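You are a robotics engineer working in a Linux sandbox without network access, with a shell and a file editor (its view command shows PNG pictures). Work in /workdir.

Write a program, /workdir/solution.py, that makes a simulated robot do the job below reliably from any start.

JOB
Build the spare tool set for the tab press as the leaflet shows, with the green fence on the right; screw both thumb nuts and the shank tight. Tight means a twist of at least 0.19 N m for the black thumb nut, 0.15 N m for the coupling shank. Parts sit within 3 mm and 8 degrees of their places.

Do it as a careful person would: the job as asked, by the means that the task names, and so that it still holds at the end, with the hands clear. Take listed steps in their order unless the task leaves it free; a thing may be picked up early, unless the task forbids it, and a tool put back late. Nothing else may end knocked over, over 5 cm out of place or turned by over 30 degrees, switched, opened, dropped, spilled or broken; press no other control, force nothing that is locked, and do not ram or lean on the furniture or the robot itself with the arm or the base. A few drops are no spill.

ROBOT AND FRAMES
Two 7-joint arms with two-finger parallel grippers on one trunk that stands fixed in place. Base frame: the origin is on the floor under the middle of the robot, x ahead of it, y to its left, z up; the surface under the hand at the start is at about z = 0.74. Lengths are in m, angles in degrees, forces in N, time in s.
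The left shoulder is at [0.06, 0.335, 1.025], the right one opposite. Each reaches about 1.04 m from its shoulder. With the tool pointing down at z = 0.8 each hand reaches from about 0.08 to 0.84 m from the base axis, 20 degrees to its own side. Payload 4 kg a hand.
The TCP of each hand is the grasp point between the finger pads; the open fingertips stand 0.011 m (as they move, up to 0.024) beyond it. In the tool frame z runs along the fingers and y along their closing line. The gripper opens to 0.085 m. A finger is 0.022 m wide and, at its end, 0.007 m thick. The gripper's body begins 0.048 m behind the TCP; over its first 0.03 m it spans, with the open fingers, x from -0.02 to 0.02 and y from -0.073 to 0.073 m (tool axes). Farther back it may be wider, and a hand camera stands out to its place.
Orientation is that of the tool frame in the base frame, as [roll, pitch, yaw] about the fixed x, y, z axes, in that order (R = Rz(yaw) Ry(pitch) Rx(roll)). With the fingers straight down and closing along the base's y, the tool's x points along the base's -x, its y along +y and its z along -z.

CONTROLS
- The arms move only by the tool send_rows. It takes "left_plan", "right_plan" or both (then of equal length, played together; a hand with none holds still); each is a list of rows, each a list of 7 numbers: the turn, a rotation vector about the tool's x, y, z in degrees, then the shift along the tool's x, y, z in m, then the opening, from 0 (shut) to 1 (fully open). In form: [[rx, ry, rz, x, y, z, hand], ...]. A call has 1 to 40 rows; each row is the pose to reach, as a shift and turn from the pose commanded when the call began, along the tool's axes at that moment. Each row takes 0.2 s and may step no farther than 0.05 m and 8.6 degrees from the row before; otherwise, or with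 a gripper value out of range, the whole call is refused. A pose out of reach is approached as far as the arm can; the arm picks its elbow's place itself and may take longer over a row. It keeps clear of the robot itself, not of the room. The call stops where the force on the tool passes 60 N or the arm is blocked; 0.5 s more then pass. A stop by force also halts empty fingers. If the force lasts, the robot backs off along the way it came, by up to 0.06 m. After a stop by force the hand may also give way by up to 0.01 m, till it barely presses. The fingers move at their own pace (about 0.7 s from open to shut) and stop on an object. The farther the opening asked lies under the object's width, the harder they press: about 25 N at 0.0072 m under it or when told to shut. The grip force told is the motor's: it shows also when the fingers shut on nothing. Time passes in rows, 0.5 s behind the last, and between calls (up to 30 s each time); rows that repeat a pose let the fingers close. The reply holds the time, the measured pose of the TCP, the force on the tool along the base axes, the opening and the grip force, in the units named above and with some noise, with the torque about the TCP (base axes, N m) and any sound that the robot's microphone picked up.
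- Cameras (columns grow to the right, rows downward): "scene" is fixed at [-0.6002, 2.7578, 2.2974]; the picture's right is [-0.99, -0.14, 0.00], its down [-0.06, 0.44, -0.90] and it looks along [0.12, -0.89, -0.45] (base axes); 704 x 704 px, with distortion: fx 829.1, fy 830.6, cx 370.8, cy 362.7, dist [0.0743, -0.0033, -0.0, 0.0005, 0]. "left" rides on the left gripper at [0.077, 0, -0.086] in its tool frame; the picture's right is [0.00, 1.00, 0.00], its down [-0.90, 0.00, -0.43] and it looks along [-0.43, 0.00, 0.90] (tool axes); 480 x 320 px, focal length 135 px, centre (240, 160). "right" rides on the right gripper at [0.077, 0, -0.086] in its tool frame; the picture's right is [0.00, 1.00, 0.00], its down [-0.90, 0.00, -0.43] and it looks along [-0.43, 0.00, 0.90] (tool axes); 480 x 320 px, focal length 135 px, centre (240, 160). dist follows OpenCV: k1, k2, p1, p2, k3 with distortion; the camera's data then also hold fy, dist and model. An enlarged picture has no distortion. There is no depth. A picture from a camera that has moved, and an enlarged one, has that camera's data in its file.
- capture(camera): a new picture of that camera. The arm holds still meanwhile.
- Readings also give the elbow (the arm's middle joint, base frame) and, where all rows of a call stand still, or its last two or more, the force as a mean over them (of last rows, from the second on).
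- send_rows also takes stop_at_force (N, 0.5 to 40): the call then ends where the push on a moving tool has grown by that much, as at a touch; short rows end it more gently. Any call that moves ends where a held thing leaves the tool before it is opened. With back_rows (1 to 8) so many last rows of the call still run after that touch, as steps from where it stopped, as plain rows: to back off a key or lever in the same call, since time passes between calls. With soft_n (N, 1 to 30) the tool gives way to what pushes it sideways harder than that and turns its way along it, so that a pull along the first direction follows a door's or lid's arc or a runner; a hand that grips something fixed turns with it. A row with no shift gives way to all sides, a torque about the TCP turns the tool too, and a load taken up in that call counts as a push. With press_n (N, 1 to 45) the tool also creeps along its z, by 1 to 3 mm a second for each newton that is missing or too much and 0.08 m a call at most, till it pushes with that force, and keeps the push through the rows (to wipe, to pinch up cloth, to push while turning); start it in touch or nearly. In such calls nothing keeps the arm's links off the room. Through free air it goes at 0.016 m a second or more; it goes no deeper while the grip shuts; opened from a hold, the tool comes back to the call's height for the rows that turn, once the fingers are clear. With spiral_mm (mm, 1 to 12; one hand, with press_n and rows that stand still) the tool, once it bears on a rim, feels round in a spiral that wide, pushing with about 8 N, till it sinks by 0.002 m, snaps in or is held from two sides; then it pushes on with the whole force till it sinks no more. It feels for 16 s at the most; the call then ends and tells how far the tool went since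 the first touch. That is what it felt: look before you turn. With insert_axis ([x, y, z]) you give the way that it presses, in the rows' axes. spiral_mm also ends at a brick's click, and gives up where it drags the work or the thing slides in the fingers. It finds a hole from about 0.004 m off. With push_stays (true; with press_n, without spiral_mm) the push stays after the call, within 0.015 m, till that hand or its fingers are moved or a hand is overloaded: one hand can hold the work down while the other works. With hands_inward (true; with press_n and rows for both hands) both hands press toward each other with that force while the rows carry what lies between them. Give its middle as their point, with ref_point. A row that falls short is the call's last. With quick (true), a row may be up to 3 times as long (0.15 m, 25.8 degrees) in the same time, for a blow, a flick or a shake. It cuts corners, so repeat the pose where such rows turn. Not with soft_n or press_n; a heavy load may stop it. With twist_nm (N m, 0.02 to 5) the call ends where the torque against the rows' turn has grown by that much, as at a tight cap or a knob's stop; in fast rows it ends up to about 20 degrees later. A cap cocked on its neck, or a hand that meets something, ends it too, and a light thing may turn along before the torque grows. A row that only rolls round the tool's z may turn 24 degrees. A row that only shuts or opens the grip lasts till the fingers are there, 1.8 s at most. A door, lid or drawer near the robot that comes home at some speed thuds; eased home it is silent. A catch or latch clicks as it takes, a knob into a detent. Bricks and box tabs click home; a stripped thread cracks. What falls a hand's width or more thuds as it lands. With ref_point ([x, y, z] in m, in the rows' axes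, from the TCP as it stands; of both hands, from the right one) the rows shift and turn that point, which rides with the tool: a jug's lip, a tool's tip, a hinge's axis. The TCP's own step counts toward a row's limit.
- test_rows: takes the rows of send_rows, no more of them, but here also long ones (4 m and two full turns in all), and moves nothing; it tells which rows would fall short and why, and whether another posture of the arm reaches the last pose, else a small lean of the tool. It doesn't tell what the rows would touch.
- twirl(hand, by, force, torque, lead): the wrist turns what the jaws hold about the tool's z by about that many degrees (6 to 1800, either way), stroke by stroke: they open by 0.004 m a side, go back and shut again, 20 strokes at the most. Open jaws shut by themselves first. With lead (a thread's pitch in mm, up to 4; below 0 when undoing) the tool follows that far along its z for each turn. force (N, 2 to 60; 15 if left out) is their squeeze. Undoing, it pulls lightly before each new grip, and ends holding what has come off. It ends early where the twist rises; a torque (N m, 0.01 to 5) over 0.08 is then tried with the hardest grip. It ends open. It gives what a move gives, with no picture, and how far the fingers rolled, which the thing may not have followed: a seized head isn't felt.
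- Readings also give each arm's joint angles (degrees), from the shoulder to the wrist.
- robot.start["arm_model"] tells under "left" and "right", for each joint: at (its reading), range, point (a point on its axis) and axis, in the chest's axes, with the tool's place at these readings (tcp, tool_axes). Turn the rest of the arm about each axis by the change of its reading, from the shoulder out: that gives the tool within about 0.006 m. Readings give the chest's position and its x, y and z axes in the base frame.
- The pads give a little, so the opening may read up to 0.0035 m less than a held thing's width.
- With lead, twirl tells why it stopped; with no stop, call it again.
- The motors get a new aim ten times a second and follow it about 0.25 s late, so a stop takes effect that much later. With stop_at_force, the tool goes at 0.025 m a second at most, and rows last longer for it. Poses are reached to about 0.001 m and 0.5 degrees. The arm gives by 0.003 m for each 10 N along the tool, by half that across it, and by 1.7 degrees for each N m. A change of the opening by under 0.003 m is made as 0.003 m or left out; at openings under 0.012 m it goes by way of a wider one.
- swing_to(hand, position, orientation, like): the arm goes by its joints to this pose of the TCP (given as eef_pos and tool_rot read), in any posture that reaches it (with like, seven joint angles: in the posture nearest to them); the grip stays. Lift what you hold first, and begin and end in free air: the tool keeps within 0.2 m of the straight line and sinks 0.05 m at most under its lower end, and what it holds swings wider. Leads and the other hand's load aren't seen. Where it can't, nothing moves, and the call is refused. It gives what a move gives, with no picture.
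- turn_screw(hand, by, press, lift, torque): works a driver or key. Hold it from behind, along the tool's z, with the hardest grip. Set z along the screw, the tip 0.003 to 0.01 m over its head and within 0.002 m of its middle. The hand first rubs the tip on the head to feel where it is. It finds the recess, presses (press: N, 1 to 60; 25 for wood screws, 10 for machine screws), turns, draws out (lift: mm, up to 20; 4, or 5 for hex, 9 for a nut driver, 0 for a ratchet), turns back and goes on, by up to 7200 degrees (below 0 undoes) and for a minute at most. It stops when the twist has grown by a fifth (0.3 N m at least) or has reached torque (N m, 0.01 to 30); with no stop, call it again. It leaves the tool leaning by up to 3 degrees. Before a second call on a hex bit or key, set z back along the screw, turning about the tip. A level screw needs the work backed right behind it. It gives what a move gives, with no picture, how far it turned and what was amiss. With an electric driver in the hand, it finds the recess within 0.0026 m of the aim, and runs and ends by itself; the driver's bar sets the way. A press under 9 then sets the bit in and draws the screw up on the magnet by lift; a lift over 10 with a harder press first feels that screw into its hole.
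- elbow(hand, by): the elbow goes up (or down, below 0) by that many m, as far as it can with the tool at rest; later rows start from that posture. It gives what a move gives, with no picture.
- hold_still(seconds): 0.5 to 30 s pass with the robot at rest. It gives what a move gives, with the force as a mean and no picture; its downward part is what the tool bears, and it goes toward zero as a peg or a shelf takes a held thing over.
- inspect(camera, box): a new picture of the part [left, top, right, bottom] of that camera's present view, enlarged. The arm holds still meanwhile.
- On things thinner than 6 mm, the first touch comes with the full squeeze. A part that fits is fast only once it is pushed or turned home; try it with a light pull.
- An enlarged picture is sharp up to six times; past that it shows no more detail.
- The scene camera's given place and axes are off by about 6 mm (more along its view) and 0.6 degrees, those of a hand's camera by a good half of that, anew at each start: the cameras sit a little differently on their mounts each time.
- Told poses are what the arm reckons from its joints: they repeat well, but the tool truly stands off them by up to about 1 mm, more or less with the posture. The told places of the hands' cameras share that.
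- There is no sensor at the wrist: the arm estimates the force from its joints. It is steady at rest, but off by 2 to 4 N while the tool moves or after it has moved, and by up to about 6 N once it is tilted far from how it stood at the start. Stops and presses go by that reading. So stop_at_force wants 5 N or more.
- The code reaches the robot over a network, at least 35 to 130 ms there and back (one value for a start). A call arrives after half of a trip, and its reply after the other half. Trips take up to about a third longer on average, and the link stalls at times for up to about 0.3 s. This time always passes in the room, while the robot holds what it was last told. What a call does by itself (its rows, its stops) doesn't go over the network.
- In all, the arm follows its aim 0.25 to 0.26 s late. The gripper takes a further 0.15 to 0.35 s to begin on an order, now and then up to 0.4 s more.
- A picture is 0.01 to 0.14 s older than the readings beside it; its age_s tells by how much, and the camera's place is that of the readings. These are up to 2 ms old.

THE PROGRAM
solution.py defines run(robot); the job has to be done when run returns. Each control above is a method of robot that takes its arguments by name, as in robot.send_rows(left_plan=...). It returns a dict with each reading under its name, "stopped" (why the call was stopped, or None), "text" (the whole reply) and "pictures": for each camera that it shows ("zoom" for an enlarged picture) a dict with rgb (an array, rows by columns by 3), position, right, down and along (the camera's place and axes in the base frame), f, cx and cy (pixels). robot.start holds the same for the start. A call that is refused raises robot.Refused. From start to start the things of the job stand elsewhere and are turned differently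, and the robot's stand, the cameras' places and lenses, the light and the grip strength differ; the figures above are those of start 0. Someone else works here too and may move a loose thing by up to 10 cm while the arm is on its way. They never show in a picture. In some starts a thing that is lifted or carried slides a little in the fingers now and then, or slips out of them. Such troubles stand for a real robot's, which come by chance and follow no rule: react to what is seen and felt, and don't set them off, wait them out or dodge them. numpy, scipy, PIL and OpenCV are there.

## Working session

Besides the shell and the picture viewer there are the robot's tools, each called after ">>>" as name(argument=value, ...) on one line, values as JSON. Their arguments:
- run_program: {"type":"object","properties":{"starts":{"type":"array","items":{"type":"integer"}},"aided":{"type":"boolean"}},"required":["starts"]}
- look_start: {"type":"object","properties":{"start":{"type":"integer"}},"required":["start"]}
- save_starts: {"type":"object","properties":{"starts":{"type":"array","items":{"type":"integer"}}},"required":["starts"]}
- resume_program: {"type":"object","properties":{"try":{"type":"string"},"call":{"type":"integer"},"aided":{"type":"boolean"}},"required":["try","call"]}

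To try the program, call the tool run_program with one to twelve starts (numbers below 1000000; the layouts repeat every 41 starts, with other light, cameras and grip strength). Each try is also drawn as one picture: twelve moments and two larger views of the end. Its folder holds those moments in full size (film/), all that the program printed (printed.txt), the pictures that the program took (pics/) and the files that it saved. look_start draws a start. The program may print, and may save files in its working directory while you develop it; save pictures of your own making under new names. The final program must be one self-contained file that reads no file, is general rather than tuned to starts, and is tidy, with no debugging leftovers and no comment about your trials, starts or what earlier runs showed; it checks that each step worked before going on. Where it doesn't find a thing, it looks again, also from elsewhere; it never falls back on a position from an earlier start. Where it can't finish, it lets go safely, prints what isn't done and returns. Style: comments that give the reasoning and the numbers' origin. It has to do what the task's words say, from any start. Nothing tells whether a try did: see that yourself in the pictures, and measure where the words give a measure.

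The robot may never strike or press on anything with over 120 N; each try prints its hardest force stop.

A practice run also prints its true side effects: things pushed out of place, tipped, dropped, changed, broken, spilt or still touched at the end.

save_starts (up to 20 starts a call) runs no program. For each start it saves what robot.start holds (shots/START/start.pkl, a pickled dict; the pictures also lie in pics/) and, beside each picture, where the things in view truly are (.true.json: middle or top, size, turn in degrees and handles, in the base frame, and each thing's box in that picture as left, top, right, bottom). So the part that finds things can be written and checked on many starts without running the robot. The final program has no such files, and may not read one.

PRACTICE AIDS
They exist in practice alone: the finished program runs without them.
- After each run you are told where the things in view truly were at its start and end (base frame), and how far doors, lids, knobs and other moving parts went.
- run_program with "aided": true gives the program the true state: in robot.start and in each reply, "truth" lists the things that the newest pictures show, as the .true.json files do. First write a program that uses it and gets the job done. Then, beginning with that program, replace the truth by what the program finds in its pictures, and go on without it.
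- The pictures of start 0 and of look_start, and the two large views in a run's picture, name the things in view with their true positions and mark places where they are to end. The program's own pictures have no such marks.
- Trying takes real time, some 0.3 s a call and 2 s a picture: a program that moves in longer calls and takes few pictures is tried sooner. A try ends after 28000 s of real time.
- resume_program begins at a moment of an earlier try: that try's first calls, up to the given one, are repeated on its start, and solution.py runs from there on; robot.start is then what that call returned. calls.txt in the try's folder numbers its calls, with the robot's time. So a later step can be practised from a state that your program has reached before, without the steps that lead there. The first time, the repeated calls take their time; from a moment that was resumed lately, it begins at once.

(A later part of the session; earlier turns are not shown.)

```bash
cd /workdir; ls; ls src; wc -l src/*.py; cat build.sh
```

```text
__pycache__
build.sh
dev
pics
runs
shots
solution.py
src
src_old1
src_old2
src_old3
src_old4
src_old5
src_old6
start0
truth_tab.py
a_head.py
b_shapes.py
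c_vision.py
d_parts.py
e_search.py
f_arm.py
g_bench.py
h_job.py
   73 src/a_head.py
  172 src/b_shapes.py
  254 src/c_vision.py
  107 src/d_parts.py
  187 src/e_search.py
  228 src/f_arm.py
  261 src/g_bench.py
  489 src/h_job.py
 1771 total
#!/bin/bash
# ./build.sh final | ./build.sh dev "dict(stop=3)" [extra.py]
cd /workdir
if [ "$1" = final ]; then cat src/*.py > solution.py; else (cat src/*.py; echo; echo "DEV = ${2:-dict()}"; cat dev/tail.py $3) > solution.py; fi
python3 -m py_compile solution.py && wc -l solution.py
```

```bash
cd /workdir; cat src/g_bench.py
```

```text
# ---------------------------------------------------------------------------------------------
# What is where on the bench, and how to take hold of it
# ---------------------------------------------------------------------------------------------

class Part:
    def __init__(self, kind, T, merit=1.0, spread=None):
        self.kind, self.T, self.merit, self.spread = kind, T, merit, spread or kind.spread
        self.doubted = False                     # a close look didn't convince, but nothing better was found

    @property
    def thing(self):
        return self.kind.shape, self.T

    def holds(self, other):
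        return self.kind.shape.holds(apply(inv(self.T), other.T[:3, 3]), 1)


def cells(points, cell=CELL):
    """The rows and columns of a map of the bench that lie under the points."""
    index = np.round((points[..., :2].clip(BENCH[:2], np.array(BENCH[2:]) - 2 * cell) - BENCH[:2]) / cell).astype(int)
    return index[..., 1], index[..., 0]


def grown(heights, radius):
    return cv2.dilate(heights, cv2.getStructuringElement(cv2.MORPH_ELLIPSE, (2 * radius + 1,) * 2))


def height_map(things, cell=CELL):
    """How high the (shape, pose)s stand over the mat."""
    heights = np.zeros(grid(BENCH, cell).shape[:2], np.float32)
    solids = [apply(T, corners) for shape, T in things for corners in shape.corners]
    for corners in sorted(solids, key=lambda corners: corners[:, 2].max()):
        outline = ((corners[:, :2] - BENCH[:2]) / cell * 16).astype(np.int32)
        cv2.fillConvexPoly(heights, cv2.convexHull(outline), float(corners[:, 2].max() - TABLE), shift=4)
    return heights


def lies_on(upper, lower):
    """Whether the one (shape, pose) lies over the other, by more than the maps can be off."""
    top = height_map([lower])
    return np.count_nonzero((height_map([upper]) > top + 3) & (grown(-top, 1) < 0)) > 8


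def clutter_map(views):
    """How high things may stand: as high as no view sees the mat through them."""
    xy = grid(BENCH)
    heights, standing = np.zeros(xy.shape[:2], np.float32), True
    for z in range(3, 64, 10):
        standing = standing & ~(plan_view(views, xy, TABLE + z, MAT) > 0.4).any(0)
        heights[cv2.morphologyEx(standing.astype(np.uint8), cv2.MORPH_OPEN, np.ones((3, 3))) > 0] = z + 5
    # What is wide and higher still is taken to lean away as the leaflets do, at 58 degrees.
    slope = 30 + 1.6 * CELL * cv2.distanceTransform((heights > 0).astype(np.uint8), cv2.DIST_L2, 5)
    return np.where(standing, slope, np.minimum(heights, slope))


def without(heights, things):
    """The clutter apart from the known things."""
    heights = heights.copy()
    for shape, T in things:
        # Under a part that is off the mat there is its holder: in nobody's way, but no free ground either.
        near = grown(height_map([(shape, T)]), 5) > 0
        heights[near] = heights[near].clip(max=float(apply(T, shape.points())[:, 2].min() > TABLE + 2.5))
    return heights


BLOCKED = 50                                     # the cost of a way that isn't worth trying; an easy one has 0 to 5


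class Room:
    """Tells how close the hand comes to the table, the known things and the clutter."""

    def __init__(self, things, clutter):
        known = height_map(things, 1.0)
        self.tight, self.wide, self.clutter = grown(known, 1), grown(known, 5), grown(clutter, 1)

    def cost(self, T, opening):
        """0 with room to spare, BLOCKED or more if the hand would touch something known."""
        hand = hand_points(round(opening))
        points = apply(T, hand)
        fine, over = cells(points, 1.0), points[:, 2] - TABLE
        touching = np.count_nonzero(self.tight[fine] > over - 0.6)
        # Low clutter is measured, not guessed, and a point of the hand's body stands for much more than a finger's.
        weights = np.where((hand[:, 2] < -48) & (over < 60), 36, 1)
        return (BLOCKED * (touching > 0) + 0.3 * np.sqrt(touching)
                + 0.1 * np.sqrt(np.count_nonzero(self.wide[fine] > over))
                + 0.25 * np.sqrt(weights[self.clutter[cells(points)] > over + 2].sum()))


# A grasp: the pinch, the tool's pose in the part's frame, that pose once the pads have brought the part
# into line with them, and whether the part can be built in as it is then held.
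Grasp = collections.namedtuple("Grasp", "pinch tool settled final")
STEEPEST = 62                                    # at more of a lean the wrist comes near the table


def lean_of(T):
    return angle_between(T[:3, 2], -Z)


def backed(T, way):
    return shifted(T, -way * T[:3, 2])


def grasps(kind, T):
    """The ways to take a part that lies at T, each with what speaks against it."""
    found, floor = {}, max(TABLE, apply(T, kind.shape.points())[:, 2].min())
    for pinch, R, sign, tilt in itertools.product(kind.pinches, kind.alike, (1, -1), range(0, 360, 15)):
        line = sign * pinch.line
        along = turn(line, tilt) @ (X if line[2] else -Z)
        tool = pose(R=R) @ pose(pinch.middle, np.array([np.cross(line, along), line, along]).T)
        if lean_of(T @ tool) <= STEEPEST and abs((T @ tool)[2, 1]) < 0.8:
            key, final = (pinch.width, *tool.round(2).ravel() + 0), tilt == 0 and pinch is kind.pinches[0]
            if final or key not in found:
                found[key] = pinch, tool, final
    for pinch, middle, final in found.values():
        tip, half = tip_depth(pinch.width), pinch.width / 2 + 8
        # The hand may also lean across the pads: to reach farther, or to keep a finger off the table.
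        level = abs((T @ middle)[2, 1]) < 0.1
        for skew in (0, 6, -6, 12, -12, 18, -18, 24, -24) if level or len(kind.alike) < len(ROUND) else [0]:
            tool = middle @ pose(R=turn(X, skew))
            corners = apply(T @ tool, [(x, y, pinch.beyond) for x in (-11, 11) for y in (-half, half)])
            short = max(0, floor + 1.2 - corners[:, 2].min()) / max(0.3, -(T @ tool)[2, 2])
            if short < max(1, pinch.beyond + 3.5) and lean_of(T @ tool) <= STEEPEST:
                depth = tip - pinch.beyond + short
                cost = (lean_of(T @ tool) / 40) ** 2 + (3 + abs(skew) / 3 if skew else 0) + short / 8
                yield cost, Grasp(pinch, backed(tool, depth), backed(middle, depth), final)


def grips_well(kind, grasp):
    """Whether each pad bears on the part, with the rest of the hand clear of it."""
    width, tip = grasp.pinch.width, tip_depth(grasp.pinch.width)

    def bearing(T, depths):
        pad = np.stack(np.meshgrid(range(-10, 11, 2), width / 2 - np.array(depths), tip - np.arange(1, 20, 2)), -1)
        return min(kind.shape.holds(apply(T, pad * (1, side, 1))).any(0).sum() for side in (1, -1))

    # Of pads that lean, the higher one may pass over a flat part; it needs 4 mm of it, or 22 of these points.
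    caught = distance(grasp.tool, grasp.settled)[1] < 1 or bearing(grasp.tool, [1, 3, 5]) >= 22
    return (caught and bearing(grasp.settled, [1.6]) >= 6
            and not kind.shape.holds(apply(grasp.settled, hand_points(round(width + 3)))).any())


def openings(pinch):
    return [min(OPEN, pinch.width + spare) for spare in (14, 7)]


# A way to handle a part. The goal is the tool's pose at the end: in the tool set, or `aside` on the mat.
Way = collections.namedtuple("Way", "cost part arm grasp opening goal aside", defaults=(None, False))


def cheapest(ways):
    return min(ways, key=lambda way: way.cost, default=Way(np.inf, *[None] * 4))


def bad_omen(T, failures):
    """What it costs that the tool has already failed in a pose like T; less with its camera on the other side."""
    return sum(BLOCKED / (2 if T[:, 1] @ F[:, 1] > 0 else 5) for F in failures
               if norm((T - F)[:3, 3]) < 12 and abs(T[:, 1] @ F[:, 1]) > 0.98 and T[:, 2] @ F[:, 2] > 0.98)


def ways_to_take(arms, part, room, failures):
    """The ways in which an arm can take the part, best first."""
    ways = []
    for cost, grasp in grasps(part.kind, part.T):
        T = part.T @ grasp.tool
        strains = [max(arm.strain(T), arm.strain(shifted(T, 30 * Z)), arm.strain(backed(T, 30))) for arm in arms]
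        if min(strains) < np.inf and grips_well(part.kind, grasp):
            crowding, opening = min((room.cost(T, o) + 0.5 * i, o) for i, o in enumerate(openings(grasp.pinch)))
            cost += crowding + bad_omen(T, failures)
            ways += [Way(cost + strain, part, arm, grasp, opening) for arm, strain in zip(arms, strains)
                     if strain < np.inf]
    return sorted(ways, key=lambda way: way.cost)


@functools.lru_cache(None)
def upright_grasps(kind):
    """The grasps that a part is built in with."""
    return [grasp for cost, grasp in grasps(kind, pose(1000 * Z)) if grasp.final and cost < 0.1]


@functools.lru_cache(None)
def turning_grasps(kind, rest):
    """Some grasps that lean towards the top of a part in that rest, so that they can turn it up."""
    T = kind.rests[rest]
    found = [grasp for _, grasp in grasps(kind, T) if lean_of(T @ grasp.tool) < 50 and abs((T @ grasp.tool)[2, 1]) < 0.1
             and min(lean_of(pose(R=R) @ grasp.tool) for R in kind.alike) < uprightness(kind, T) - 28]
    return found[::len(found) // 14 + 1]


def way_to_build(arm, grasp, step, base, room):
    """The cost and the tool's pose for building the part in, as the grasp holds it."""
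    best = np.inf, None
    for R in step.kind.alike if grasp.final else ():
        T = base @ step.place @ pose(R=R) @ grasp.settled
        if lean_of(T) < 5:
            cost = max(arm.strain(T), arm.strain(shifted(T, (step.drop + 10) * Z)))
            if cost < best[0]:
                # Some places are so narrow that the maps can't tell; there this only picks the best turn.
                best = min(best, (cost + room.cost(T, grasp.pinch.width + 4) / 16, T), key=lambda b: b[0])
    return best


def free_space(heights):
    """A map of how far it is to the nearest thing."""
    return CELL * cv2.distanceTransform((heights == 0).astype(np.uint8), cv2.DIST_L2, 5)


def free_spots(kind, things, clutter):
    """A few level poses on the mat, in front of both arms, around which the part would have room."""
    space = free_space(np.maximum(height_map(things), clutter))
    outline, spots = kind.shape.points() * (1, 1, 0), []
    outline = np.vstack([outline, outline * 0.5, outline * (0, 1, 0)])
    for xy in grid((290, -260, 660, 261), 20).reshape(-1, 2):
        for yaw in range(0, 180, 30):
            spot = pose((*xy, 0), turn(Z, yaw))
            spots.append((min(space[cells(apply(spot, outline))].min(), 55) - norm(xy - (450, 0)) / 20, spot))
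    chosen = []
    for _, spot in sorted(spots, key=lambda s: -s[0])[:400]:
        if len(chosen) < 14 and all(np.any(np.greater(distance(spot, other), (70, 20))) for other in chosen):
            chosen.append(spot)
    return [spot @ pose(R=R) for spot in chosen for R in HALF_TURN]


def way_to_push(arms, part, fixed, loose, clutter, failures):
    """The best way for the shut fingers to push a part that they can't grip into the open and into easy reach.
    It may slide along what is fixed, and shove other loose parts, the lower the better."""
    heights = np.maximum(height_map(fixed), clutter)
    room, itself = Room(fixed + loose, clutter), Room([part.thing], clutter * 0)
    space, middle = free_space(heights), part.T[:3, 3]
    outline = apply(part.T, part.kind.shape.samples[:, :3])
    floor, lengths, ways = max(TABLE, outline[:, 2].min()), np.arange(0, 140, 5), []
    resistance = np.where(-grown(-heights, 1) > floor - TABLE + 3, 1, height_map(loose) / 200)
    for angle in heading(part.T[:3, 0]) + np.arange(0, 360, 22.5):
        ahead, across, _ = turn(Z, angle).T
        hits = resistance[cells(outline + lengths[:, None, None] * ahead)].sum(1)
        ends = middle + lengths[:, None] * ahead
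        costs = (np.maximum.accumulate(hits) - hits[0] + lengths / 50 + norm(ends[:, :2] - (450, 0)) / 100
                 + (part.kind.pinches[0].width / 2 + 25 - space[cells(ends)]).clip(0)      # a finger needs 25 mm
                 + (np.min([norm((ends - arm.shoulder)[:, :2]) for arm in arms], 0) - STRETCH).clip(0) / 4)
        best = 4 + costs[4:].argmin()
        behind = ((middle - outline) @ ahead)[abs((outline - middle) @ across) < 14].max(initial=0) + 17
        track = [(middle + (way - behind) * ahead) * (1, 1, 0) + (floor + 2) * Z
                 for way in np.linspace(0, lengths[best] + 5, 7)]
        for arm, roll in itertools.product(arms, range(0, 360, 90)):
            # The hand leans as far as the farther end needs, and the fingertips' lowest edge does the pushing.
            R = max((arm.within_reach(pose(at + tip_depth(0) * Z, turn(Z, angle + roll) @ DOWN)) for at in track[::6]),
                    key=lean_of)[:3, :3]
            corners = np.array([R @ (x, y, tip_depth(0)) for x in (-11, 11) for y in (-7, 7)])
            lowest = corners[:, 2].min()
            path = [pose(at - np.r_[corners[corners[:, 2] < lowest + 2, :2].mean(0), lowest], R) for at in track]
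            cost = costs[best] + max(map(arm.strain, path[::3])) + lean_of(path[0]) / 3 + bad_omen(path[0], failures)
            if cost < cheapest(ways).cost:
                cost += max(itself.cost(path[0], 0), *(room.cost(T, 0) for T in path))
                ways.append(Way(cost, part, arm, Grasp(None, inv(part.T) @ path[0], None, False), 0, path[-1], True))
    return cheapest(ways)


def uprightness(kind, T):
    """By how many degrees a part that lies at T has to be turned up to be built in."""
    return min(angle_between(T[:3, :3] @ R @ Z, Z) for R in kind.alike)
```

```bash
cd /workdir; cat src/h_job.py
```

```text
# ---------------------------------------------------------------------------------------------
# The job
# ---------------------------------------------------------------------------------------------

PITCH = {NUT: 1.0, SHANK: 1.25}                  # M6 and M8
TORQUE = 0.3                                     # N m; the task asks for 0.19 and 0.15


def around(shape, T, margin):
    """The corners of a box round the shape."""
    points = shape.points()
    return apply(T, list(itertools.product(*zip(points.min(0) - margin, points.max(0) + margin))))


class Job:
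    def __init__(self, robot):
        self.arms = [Arm(robot, "left", 1), Arm(robot, "right", -1)]
        self.base = None
        self.built = []                          # the steps that are done
        self.loose = []                          # the parts that lie about
        self.clutter = None
        self.doubts = []                         # (kind, place, merit) where a close look didn't convince
        self.failures = []                       # tool poses of grasps that went wrong
        self.fumbled = {RAM}                     # kinds that may not lie as laid out
        self.carried = set()                     # kinds that have been picked up

    def assembly(self):
        return [(BASE.shape, self.base)] + [(step.kind.shape, self.base @ step.place) for step in self.built]

    def lying(self, *but):
        return [part.thing for part in self.loose if part not in but]

    def things(self, *but):
        return self.assembly() + self.lying(*but)

    def next_step(self, kind):
        return next(step for step in STEPS[len(self.built):] if step.kind is kind)

    def use(self, arm):
        for other in self.arms:
            if other is not arm:
                other.park()

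    # ---- Looking ----

    def survey(self, attempt):
        """Looks the bench over with both hands, from other places at each attempt, and finds the base and
        the parts that are still needed."""
        views, aside = [], (0, 45, -45)[attempt % 3]
        for arm in sorted(self.arms, key=lambda arm: arm.parked):
            self.use(arm)
            for x, y in [(x, 310) for x in (370, 500, 630, 730)] + [(x, 100) for x in (730, 630, 500, 370)]:
                # The camera is on the far side and 300 mm up; the box is what the fingers leave free.
                camera = pose((x, (y + aside) * arm.side, TABLE + 300), turn(Y, -8) @ turn(Z, 180) @ DOWN)
                arm.travel(camera @ pose(-MOUNT[:3, 3]))
                views.append(arm.look(box=(120, 8, 360, 168)))
        if self.base is None:
            self.find_base(views)
        elif any(arm.base is None for arm in self.arms):
            self.find_base(views, [self.base])
        self.take_stock(views)

    def find_base(self, views, guesses=()):
        built = self.assembly()[1:] if self.built else []
        found = [T for _, T in search(BASE, views, BASE.rests)[:3]] + list(guesses)
        found = [fit(BASE.shape, T, nearest_views(views, T), FLAT, (12, 8, 6, 4, 3, 2, 1.5, 1), built) for T in found]
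        if not found:
            raise Trouble("the base isn't found")
        self.base = max(found, key=lambda result: result[1])[0]
        for arm in sorted(self.arms, key=lambda arm: arm.parked):
            self.calibrate(arm)

    def views_of_base(self, arm):
        """Close pictures of the base from all round."""
        self.use(arm)
        away = (self.base[:3, 3] - arm.shoulder) * (1, 1, 0)
        frame = pose(self.base[:3, 3] - unit(away) * max(0, norm(away) - 600), turn(Z, heading(away)))
        views = []
        for place, lean, roll in (((-60, 0, 190), (0, 0, 0), 180), ((30, 0, 140), (0, 0, 0), 100),
                                  ((0, -30, 150), (0, -18, 0), 45), ((0, 50, 150), (-20, 0, 0), 150),
                                  ((0, -50, 150), (20, 0, 0), 220), ((0, 0, 140), (0, 0, 0), 300)):
            arm.travel(arm.raised(frame @ pose(place, turn(lean) @ turn(Z, roll) @ DOWN)))
            views.append(arm.look(apply(self.base, BASE_BOX)))
        return views

    def calibrate(self, arm):
        """The told mounts are a few mm off; pictures of the base from all round give the true one."""
        arm.base, before = None, arm.mount.copy()
        T, share = calibrate(BASE.shape, self.base, self.views_of_base(arm), self.assembly()[1:])
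        if share < (0.5 if self.built else 0.62):                    # a true match with the bare base has 0.75
            arm.mount[:] = before
            raise Trouble("the base isn't seen well enough")
        self.base = arm.base = T

    def take_stock(self, views):
        """First takes the parts that are plainly there as laid out. The rest are then sought among those:
        in every way that they can lie, then leaning on something, and on the base."""
        needed = collections.Counter(step.kind for step in STEPS[len(self.built):])
        clutter, self.loose, found = clutter_map(views), [], []

        def take(parts, least):
            for part in parts:
                doubts = [m for kind, at, m in self.doubts if kind is part.kind and norm(at - part.T[:3, 3]) < 6]
                part.merit, part.doubted = min([part.merit] + doubts), bool(doubts)
            found.extend(parts)
            for part in sorted(found, key=lambda part: -part.merit):
                taken = any(part.holds(other) or other.holds(part) for other in self.loose)
                if needed[part.kind] and part.merit >= least and not taken:
                    needed[part.kind] -= 1
                    self.loose.append(part)
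            self.clutter = without(clutter, self.things())

        def leaning(kind, views, rough, spread):
            # Leaning poses fit more things by chance, so they count for less.
            polished = [polish(kind, T, views, self.things()) for T in rough]
            return [Part(kind, T, 0.9 * score, spread) for score, T in polished]

        take([Part(kind, T, score) for kind in needed if kind not in self.fumbled
              for score, T in search(kind, views, kind.sought[:1], self.assembly())], PLAIN)
        parts = []
        for kind, count in (+needed).items():
            these = search(kind, views, kind.sought if kind in self.fumbled else kind.sought[:1], self.things())
            if kind is RAM:
                these = ram_poses([T for _, T in these], views, self.things())
            parts += [Part(kind, T, score) for score, T in these]
            if kind in self.fumbled - {RAM} and sum(score > PLAIN + 0.1 for score, _ in these) < count:
                parts += leaning(kind, views, [T for _, T in these[:count + 2]], FREE)
        take(parts, PLAIN)
        lost = [kind for kind in +needed if kind in self.carried]
        if lost:
            arm = min(self.arms, key=lambda arm: norm(arm.shoulder - self.base[:3, 3]))
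            self.base = arm.base
            close, corners = self.views_of_base(arm), apply(self.base, BASE_BOX)[:, :2]
            area = (*corners.min(0) - 60, *corners.max(0) + 60)
            for kind in lost:
                rough = [T for _, T in search(kind, close, kind.rests, self.things(), area)[:3]]
                place = self.base @ self.next_step(kind).place       # it may have slipped on its way down
                found += leaning(kind, close, rough + [place, shifted(place, 8 * Z)], PROPPED)
        take([], LIKELY)

    def see_held(self, arm, kind, guesses=()):
        """Measures how the part sits in the hand. Tells whether it is seen there."""
        if not arm.holding:
            raise Trouble(f"the {kind.name} has slipped out")
        guesses = [arm.load[1], *guesses]
        view = arm.look(around(kind.shape, arm.pose @ guesses[0], 8))
        axes, highest = view.tool[:3, :3], max((view.tool @ G)[2, 3] for G in guesses) + 2    # nothing slides up

        def best(starts, spread, reaches):
            fits = [fit(kind.shape, view.tool @ G, [view], spread, reaches, (), axes) for G in starts]
            return max(fits, key=lambda result: result[1] - (result[0][2, 3] > highest))

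        # One picture tells depth and tilt poorly, so the part is taken not to have slid unless that fits worse.
        T, share = best(guesses, (2, 0.6, 0.4, 0.2, 0.2, 1), (2.5, 2, 1.5, 1, 0.7, 0.5, 0.5))
        slides = [pose((0, 0, z)) @ pose(G[:3, 3], turn(Y, a) @ G[:3, :3])
                  for G in guesses for z in (0, 5) for a in (0, -12, 12)]
        slid, better = best(slides, (8, 0.8, 8, 2, 20, 2), (5, 4, 3, 2, 1.5, 1, 0.7, 0.5, 0.5))
        if better > share + 0.08 and slid[2, 3] < highest:
            T, share = slid, better
        if share > 0.3:
            arm.load = kind.shape, inv(view.tool) @ T
        return share > 0.3

    def see_base(self, arm):
        """Measures the base with the same camera, in the same posture, as the part that is to go on it."""
        self.base = arm.base
        for rise in (0, 70):                     # from higher up, the held part hides less of it
            if rise:
                arm.move(shifted(arm.aim, rise * Z))
            view = arm.look(apply(self.base, BASE_BOX))
            others = self.things()[1:] + ([(arm.load[0], arm.pose @ arm.load[1])] if arm.load else [])
            T, share = fit(BASE.shape, self.base, [view], (1, 1, 0.3, 0.05, 0.05, 1),
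                           (3, 2, 1.5, 1, 0.7, 0.5, 0.5), others)
            if share > 0.35:
                self.base = arm.base = T
                return
        arm.base = None
        raise Trouble("the base isn't where it was")

    def see_placed(self, arm, step):
        """How high the step's part sits over its place, or None if it isn't seen there. Only a threaded
        part can be there and yet higher: it rests on the start of its thread."""
        self.see_base(arm)
        kind, place = step.kind, self.base @ step.place
        view = arm.look(around(kind.shape, place, 15))
        heights, spread = ((0, 3, 6), (0.2, 0.2, 3, 1, 1, 1)) if kind in PITCH else ([0], (2, 2, 0.7, 1, 1, 2))
        T, _ = max((fit(kind.shape, shifted(place, z * Z), [view], spread, (2, 1.5, 1, 0.7, 0.5), self.assembly(),
                        place[:3, :3]) for z in heights), key=lambda result: result[1])
        off = (T - place)[:3, 3]
        # The task allows 3 mm and 8 degrees.
        there = norm(off[:2] if kind in PITCH else off) < 2.7 and angle_between(T[:3, 2], Z) < 6
        return off[2] if there and merit(kind, T, [view], self.assembly()) > 0.25 else None

    # ---- Planning ----

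    def ways_to_take(self, part):
        return ways_to_take(self.arms, part, Room(self.things(part), self.clutter), self.failures)

    def way_to_push(self, part):
        ram = [other for other in self.loose if other.kind is RAM and other is not part]     # too heavy to shove
        return way_to_push(self.arms, part, self.assembly() + [other.thing for other in ram], self.lying(part, *ram),
                           self.clutter, self.failures)

    def plan(self, step):
        """The best way to go on with the step. The part may have to be put down first: to turn it up,
        to bring it into reach or to change hands. Or another part has to be moved out of its way."""
        set_room = Room(self.assembly(), self.clutter * 0)
        strays = [part for part in self.loose if lies_on(part.thing, self.assembly()[0])]
        ways = {part: self.ways_to_take(part) for part in strays or self.loose if part.kind is step.kind}
        options = []
        for these, arm in itertools.product(ways.values(), self.arms):
            for way in [way for way in these if way.grasp.final and way.arm is arm][:12]:
                more, goal = way_to_build(arm, way.grasp, step, self.base, set_room)
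                options.append(way._replace(cost=way.cost + more + 0.5 * arm.parked, goal=goal))
        if cheapest(options).cost > 7:
            options += [self.way_aside(these) for these in ways.values()]
        best = cheapest(options)
        others = self.in_the_way(best) if ways or not strays else strays
        for other in others:
            aside = self.way_aside(self.ways_to_take(other))
            if aside.cost < BLOCKED:
                return aside
        if best.cost >= BLOCKED:
            best = cheapest([self.way_to_push(part) for part in ways or strays])
        if best.cost >= BLOCKED:
            raise Trouble(f"no way is found to take the {step.kind.name}" if ways else f"no {step.kind.name} is found")
        return best

    def in_the_way(self, way):
        """The loose parts that lie on the way's part, or that leave the fingers no room at it."""
        part = way.part
        ram = [other for other in self.loose if other.kind is RAM and other is not part and RAM not in self.carried]
        if part is None or (part.doubted and ram):
            return ram                           # it is large enough to hide a part
        near = [other for other in self.loose if other is not part and distance(other.T, part.T)[0] < 170]
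        return [other for other in near if lies_on(other.thing, part.thing)] + [
            other for other in near
            if Room([other.thing], self.clutter * 0).cost(part.T @ way.grasp.tool, way.opening) >= BLOCKED]

    def way_aside(self, ways):
        """The best of these ways to take a part, with a free place on the mat to put it on."""
        if not ways:
            return cheapest(ways)
        part, kind, options = ways[0].part, ways[0].part.kind, []
        step = self.next_step(kind)
        room, set_room = Room(self.things(part), self.clutter), Room(self.assembly(), self.clutter * 0)
        spots = free_spots(kind, self.things(part), self.clutter)
        builds = [(way_to_build(arm, grasp, step, self.base, set_room)[0], arm, grasp)
                  for grasp in upright_grasps(kind) for arm in self.arms]

        @functools.lru_cache(None)
        def onward(spot, rest):
            T = spots[spot] @ kind.rests[rest]
            if uprightness(kind, T) > 1:
                tools = [(T @ grasp.tool, openings(grasp.pinch)[1]) for grasp in turning_grasps(kind, rest)]
                costs = [min(arm.strain(tool) for arm in self.arms) + room.cost(tool, width) for tool, width in tools]
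                return 10 + uprightness(kind, T) / 10 + min([10] + costs)
            return min(30, *(cost + arm.strain(T @ grasp.tool) for cost, arm, grasp in builds))

        seen = set()
        for way in ways:
            arm, settled = way.arm, way.grasp.settled
            key = arm, way.grasp.pinch.width, *np.round((part.T @ settled)[2, :3], 1) + 0
            if key in seen or way.cost > ways[0].cost + 6:
                continue
            seen.add(key)
            holds = {(rest, *np.round((T @ pose(R=R) @ settled)[2], 1) + 0): T @ pose(R=R) @ settled
                     for rest, T in enumerate(kind.rests) for R in kind.alike}
            for (rest, *_), hold in holds.items():
                for spot in range(len(spots)) if lean_of(hold) <= STEEPEST and abs(hold[2, 1]) < 0.2 else ():
                    T = spots[spot] @ hold
                    more = max(arm.strain(T), arm.strain(backed(T, 30))) + (lean_of(T) / 40) ** 2
                    if more < np.inf:
                        more += 3 + onward(spot, rest) + spot // 2 / 10
                        options.append(way._replace(cost=way.cost + more, goal=T, aside=True))
        checked = []
        for way in sorted(options, key=lambda way: way.cost):
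            if way.cost > cheapest(checked).cost:
                break
            checked.append(way._replace(cost=way.cost + room.cost(way.goal, way.opening)))
        return cheapest(checked)

    # ---- Handling ----

    def approach(self, way):
        """Brings the fingers to the part, and looks twice on the way."""
        part, arm, tool, kind, views = way.part, way.arm, way.grasp.tool, way.part.kind, []
        self.use(arm)
        arm.opening = way.opening
        arm.travel(arm.raised(backed(part.T @ tool, 30)))
        for back in (30, 0):
            # The second look, from close by, also tells whether the part still lies there.
            views.append(arm.look(around(kind.shape, part.T, 12)))
            score, T = refit(kind, part.T, views, part.spread, self.things(part))
            if score < (LIKELY if part.doubted or not back else SURE):
                self.doubts.append((kind, part.T[:3, 3], max(score, LIKELY)))
                self.failures.append(part.T @ tool)
                raise Trouble(f"the {kind.name} isn't seen where it was")
            if not back and distance(T, part.T)[0] > 5:
                raise Trouble(f"the {kind.name} has been moved")
            part.T, goal = T, backed(T @ tool, back)
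            arm.move(shifted(goal, Z * (arm.aim[2, 3] - goal[2, 3])) if back else backed(goal, 30))
            shift = (goal - arm.aim)[:3, 3]
            if arm.feel(shift, 10, () if back else [32]) < norm(shift) - 3:
                self.failures.append(T @ tool)
                arm.move(shifted(arm.aim, -unit(shift) * 25))
                raise Trouble(f"the fingers met something on their way to the {kind.name}")

    def push(self, way):
        arm, shift = way.arm, (way.goal - way.part.T @ way.grasp.tool)[:3, 3]
        self.approach(way)
        self.failures.append(arm.aim)            # if the part stays here, another push is to be tried
        arm.feel(shift, 15)                      # the heaviest part weighs 4 N
        arm.feel(-4 * unit(shift), 12)
        arm.feel(30 * Z, 15)

    def pick(self, way):
        """Takes the part and lifts it. Returns another guess at how it may sit in the hand."""
        part, arm, grasp, kind = way.part, way.arm, way.grasp, way.part.kind
        self.approach(way)
        as_it_lay = inv(arm.pose) @ part.T
        arm.grip(0)
        if not max(2, grasp.pinch.width - 4.5) < arm.width < grasp.pinch.width + 6:
            self.failures.append(arm.pose)
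            width = arm.width
            self.let_go(arm, way.opening)
            raise Trouble(f"the fingers shut on {width:.0f} mm, not on the {kind.name}")
        if distance(grasp.tool, grasp.settled)[1] < 1:
            as_it_lay[1, 3] = inv(grasp.settled)[1, 3]               # the fingers centre it
        arm.load = kind.shape, as_it_lay
        self.loose.remove(part)
        self.carried.add(kind)
        arm.feel(25 * Z, 25)
        return [inv(grasp.settled)] if distance(as_it_lay, inv(grasp.settled))[1] > 1.5 else []

    def let_go(self, arm, opening):
        arm.grip(opening)
        arm.load = None
        arm.feel(-25 * arm.aim[:3, 2], 15)

    def put_down(self, way, guesses=()):
        arm, kind = way.arm, way.part.kind
        arm.travel(shifted(way.goal, 30 * Z))
        self.see_held(arm, kind, guesses)
        T = kind.nearest(way.goal @ inv(way.grasp.settled), arm.pose @ arm.load[1])
        goal = T @ inv(arm.load[1])
        arm.move(shifted(goal, 20 * Z))
        arm.feel(-26 * Z, 6, [15, 20, 25])
        self.loose.append(Part(kind, T))
        self.let_go(arm, way.opening)

    def build_in(self, way, step, guesses):
        """Brings the held part to its place and lets it go there."""
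        arm, kind, goal = way.arm, step.kind, way.goal
        arm.travel(shifted(goal, (step.drop + 12) * Z))
        for _ in range(3):
            self.see_base(arm)
            if not self.see_held(arm, kind, guesses):
                raise Trouble(f"the {kind.name} isn't seen in the hand")
            goal = kind.nearest(self.base @ step.place, arm.pose @ arm.load[1]) @ inv(arm.load[1])
            if lean_of(goal) > 20 or arm.strain(goal) == np.inf:
                raise Trouble(f"the {kind.name} has slid too far in the hand")
            if self.lower(arm, step, goal):
                return self.let_go(arm, way.grasp.pinch.width + 3.6)
            arm.feel(Z * (goal[2, 3] + step.drop + 12 - arm.pose[2, 3]), 25)
            arm.move(shifted(goal, (step.drop + 12) * Z))
        raise Trouble(f"the {kind.name} doesn't go down")

    def lower(self, arm, step, goal):
        """Brings the held part straight down to its seat. Tells whether it got there."""
        way = step.drop + 3
        # A threaded part goes 2 mm down its stud before the thread holds it up.
        seat = goal[2, 3] + (step.drop - 1.2 if step.kind in PITCH else 2)
        arm.move(shifted(goal, way * Z))
        arm.feel(-(way + 10) * Z, 8, [3, 7, way, way + 4, way + 8])
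        if arm.pose[2, 3] > seat and arm.play([arm.aim] * 2, press_n=10, spiral_mm=3):
            arm.feel((goal[2, 3] - 4 - arm.pose[2, 3]) * Z, 12, [0])
        return arm.pose[2, 3] < seat

    def finish(self, step):
        """Looks whether the step's part is at its place, and screws it tight if it has a thread."""
        set_room, grasp = Room(self.assembly(), self.clutter * 0), upright_grasps(step.kind)[0]
        ways = [Way(cost + 3 * arm.parked + distance(arm.aim, goal)[1] / 90, None, arm, grasp, OPEN, goal)
                for arm in self.arms for grasp in upright_grasps(step.kind)[:2]
                for cost, goal in [way_to_build(arm, grasp, step, self.base, set_room)] if cost < np.inf]
        arm, hold = cheapest(ways).arm, inv(self.base) @ cheapest(ways).goal
        self.use(arm)
        arm.opening = min(OPEN, grasp.pinch.width + 30)
        arm.travel(shifted(self.base @ hold, 60 * Z))
        tight = step.kind not in PITCH
        for calls in range(8):
            height = self.see_placed(arm, step)
            # Six calls make ten turns, more than the thread has: then the hardest grip slides on a tight part.
            if height is None or ((tight or calls > 5) and height < 2.5):
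                return height is not None
            tight = self.screw(arm, step, shifted(self.base @ hold, height * Z), back_off=tight, hard=height < 2.5)
            arm.move(shifted(self.base @ hold, 60 * Z))
        raise Trouble(f"the {step.kind.name} doesn't come tight")

    def screw(self, arm, step, goal, back_off, hard):
        """Turns the part on till it is tight or the call's time is up. Tells whether it is tight."""
        arm.opening = step.kind.pinches[0].width + 9
        joints, lead = arm.reply[arm.name + "_joint angles"], PITCH[step.kind]
        arm.move(shifted(goal, 20 * Z))
        if arm.feel(-20 * Z, 10) < 17:
            raise Trouble(f"the fingers met something on their way to the {step.kind.name}")
        if back_off:                             # it came tight too high up, so it is cocked on its thread
            arm.call("twirl", hand=arm.name, by=-270, lead=-lead)
        stopped = arm.call("twirl", hand=arm.name, by=1080, force=60 if hard else 15, torque=TORQUE, lead=lead) or ""
        slip = re.search(r"at about ([\d.]+) N m", stopped)           # the pads may slip before that torque
        tight = "rose to the torque" in stopped or bool(slip and float(slip[1]) > 0.23)
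        if tight:                                # a last pull, since the twist is only estimated; the pads may slip
            arm.call("twirl", hand=arm.name, by=60, force=60, torque=1.5 * TORQUE, lead=lead)
        arm.restart()
        arm.opening = max(arm.width, arm.opening)
        arm.feel(25 * Z, 15)
        arm.rise(goal[2, 3] + 90)
        arm.swing(shifted(goal, 90 * Z), joints)                     # the strokes leave the wrist wound up
        return tight

    def free_hands(self, way):
        """After a mishap: puts down what is still held."""
        if way and way.arm.holding:
            way.arm.feel(Z * max(1, (way.arm.raised(way.arm.aim) - way.arm.aim)[2, 3]), 25)
            aside = self.way_aside([way._replace(cost=0)])
            if aside.cost == np.inf:
                aside = way._replace(goal=way.part.T @ way.grasp.settled)        # back where it came from
            self.put_down(aside)
        for arm in self.arms:
            arm.load = None
            arm.park()

    def may_be_in_place(self, step):
        """Whether a part that was lost may have dropped into its place: one is seen nowhere else."""
        place, elsewhere = self.base @ step.place, 0
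        for part in self.loose:
            if part.kind is step.kind and part.merit > PLAIN:
                T = part.kind.nearest(part.T, place)
                elsewhere += norm((T - place)[:2, 3]) > 2.5 or distance(T, place)[1] > 4
        return elsewhere < sum(later.kind is step.kind for later in STEPS[len(self.built):])

    def do(self, step):
        """Does one step of the leaflet. After any mishap it frees its hands and looks the bench over anew."""
        way, troubled, brought, attempts = None, self.clutter is None, False, itertools.count()
        for _ in range(14):
            try:
                if troubled:
                    self.free_hands(way)
                    self.survey(next(attempts))
                    if brought and self.may_be_in_place(step) and self.finish(step):
                        self.clutter = None
                        return
                    brought = False
                way = self.plan(step)
                # Where a part was pushed, or another was moved off it, the bench looks different.
                troubled = way.grasp.pinch is None or way.part.kind is not step.kind
                if way.grasp.pinch is None:
                    self.fumbled.add(way.part.kind)
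                    self.push(way)
                elif way.aside:
                    self.put_down(way, self.pick(way))
                else:
                    guesses, brought = self.pick(way), True
                    self.build_in(way, step, guesses)
                    if self.finish(step):
                        return
                    raise Trouble("it isn't seen at its place")
            except Trouble as trouble:
                print(f"{step.kind.name}: {trouble}")
                self.fumbled |= {step.kind, way.part.kind if way else RAM}
                troubled = True
        self.free_hands(way)
        raise Trouble(f"the {step.kind.name} can't be built in")


def run(robot):
    job = Job(robot)
    try:
        for step in STEPS:
            job.do(step)
            job.built.append(step)
        print("The tool set is built, and the nuts and the shank are tight.")
    except Trouble as trouble:
        print(f"Stopped: {trouble}. Not done:", ", ".join(step.kind.name for step in STEPS[len(job.built):]))
    for arm in job.arms:
        try:
            arm.park()
        except Trouble as trouble:
            print(trouble)
```

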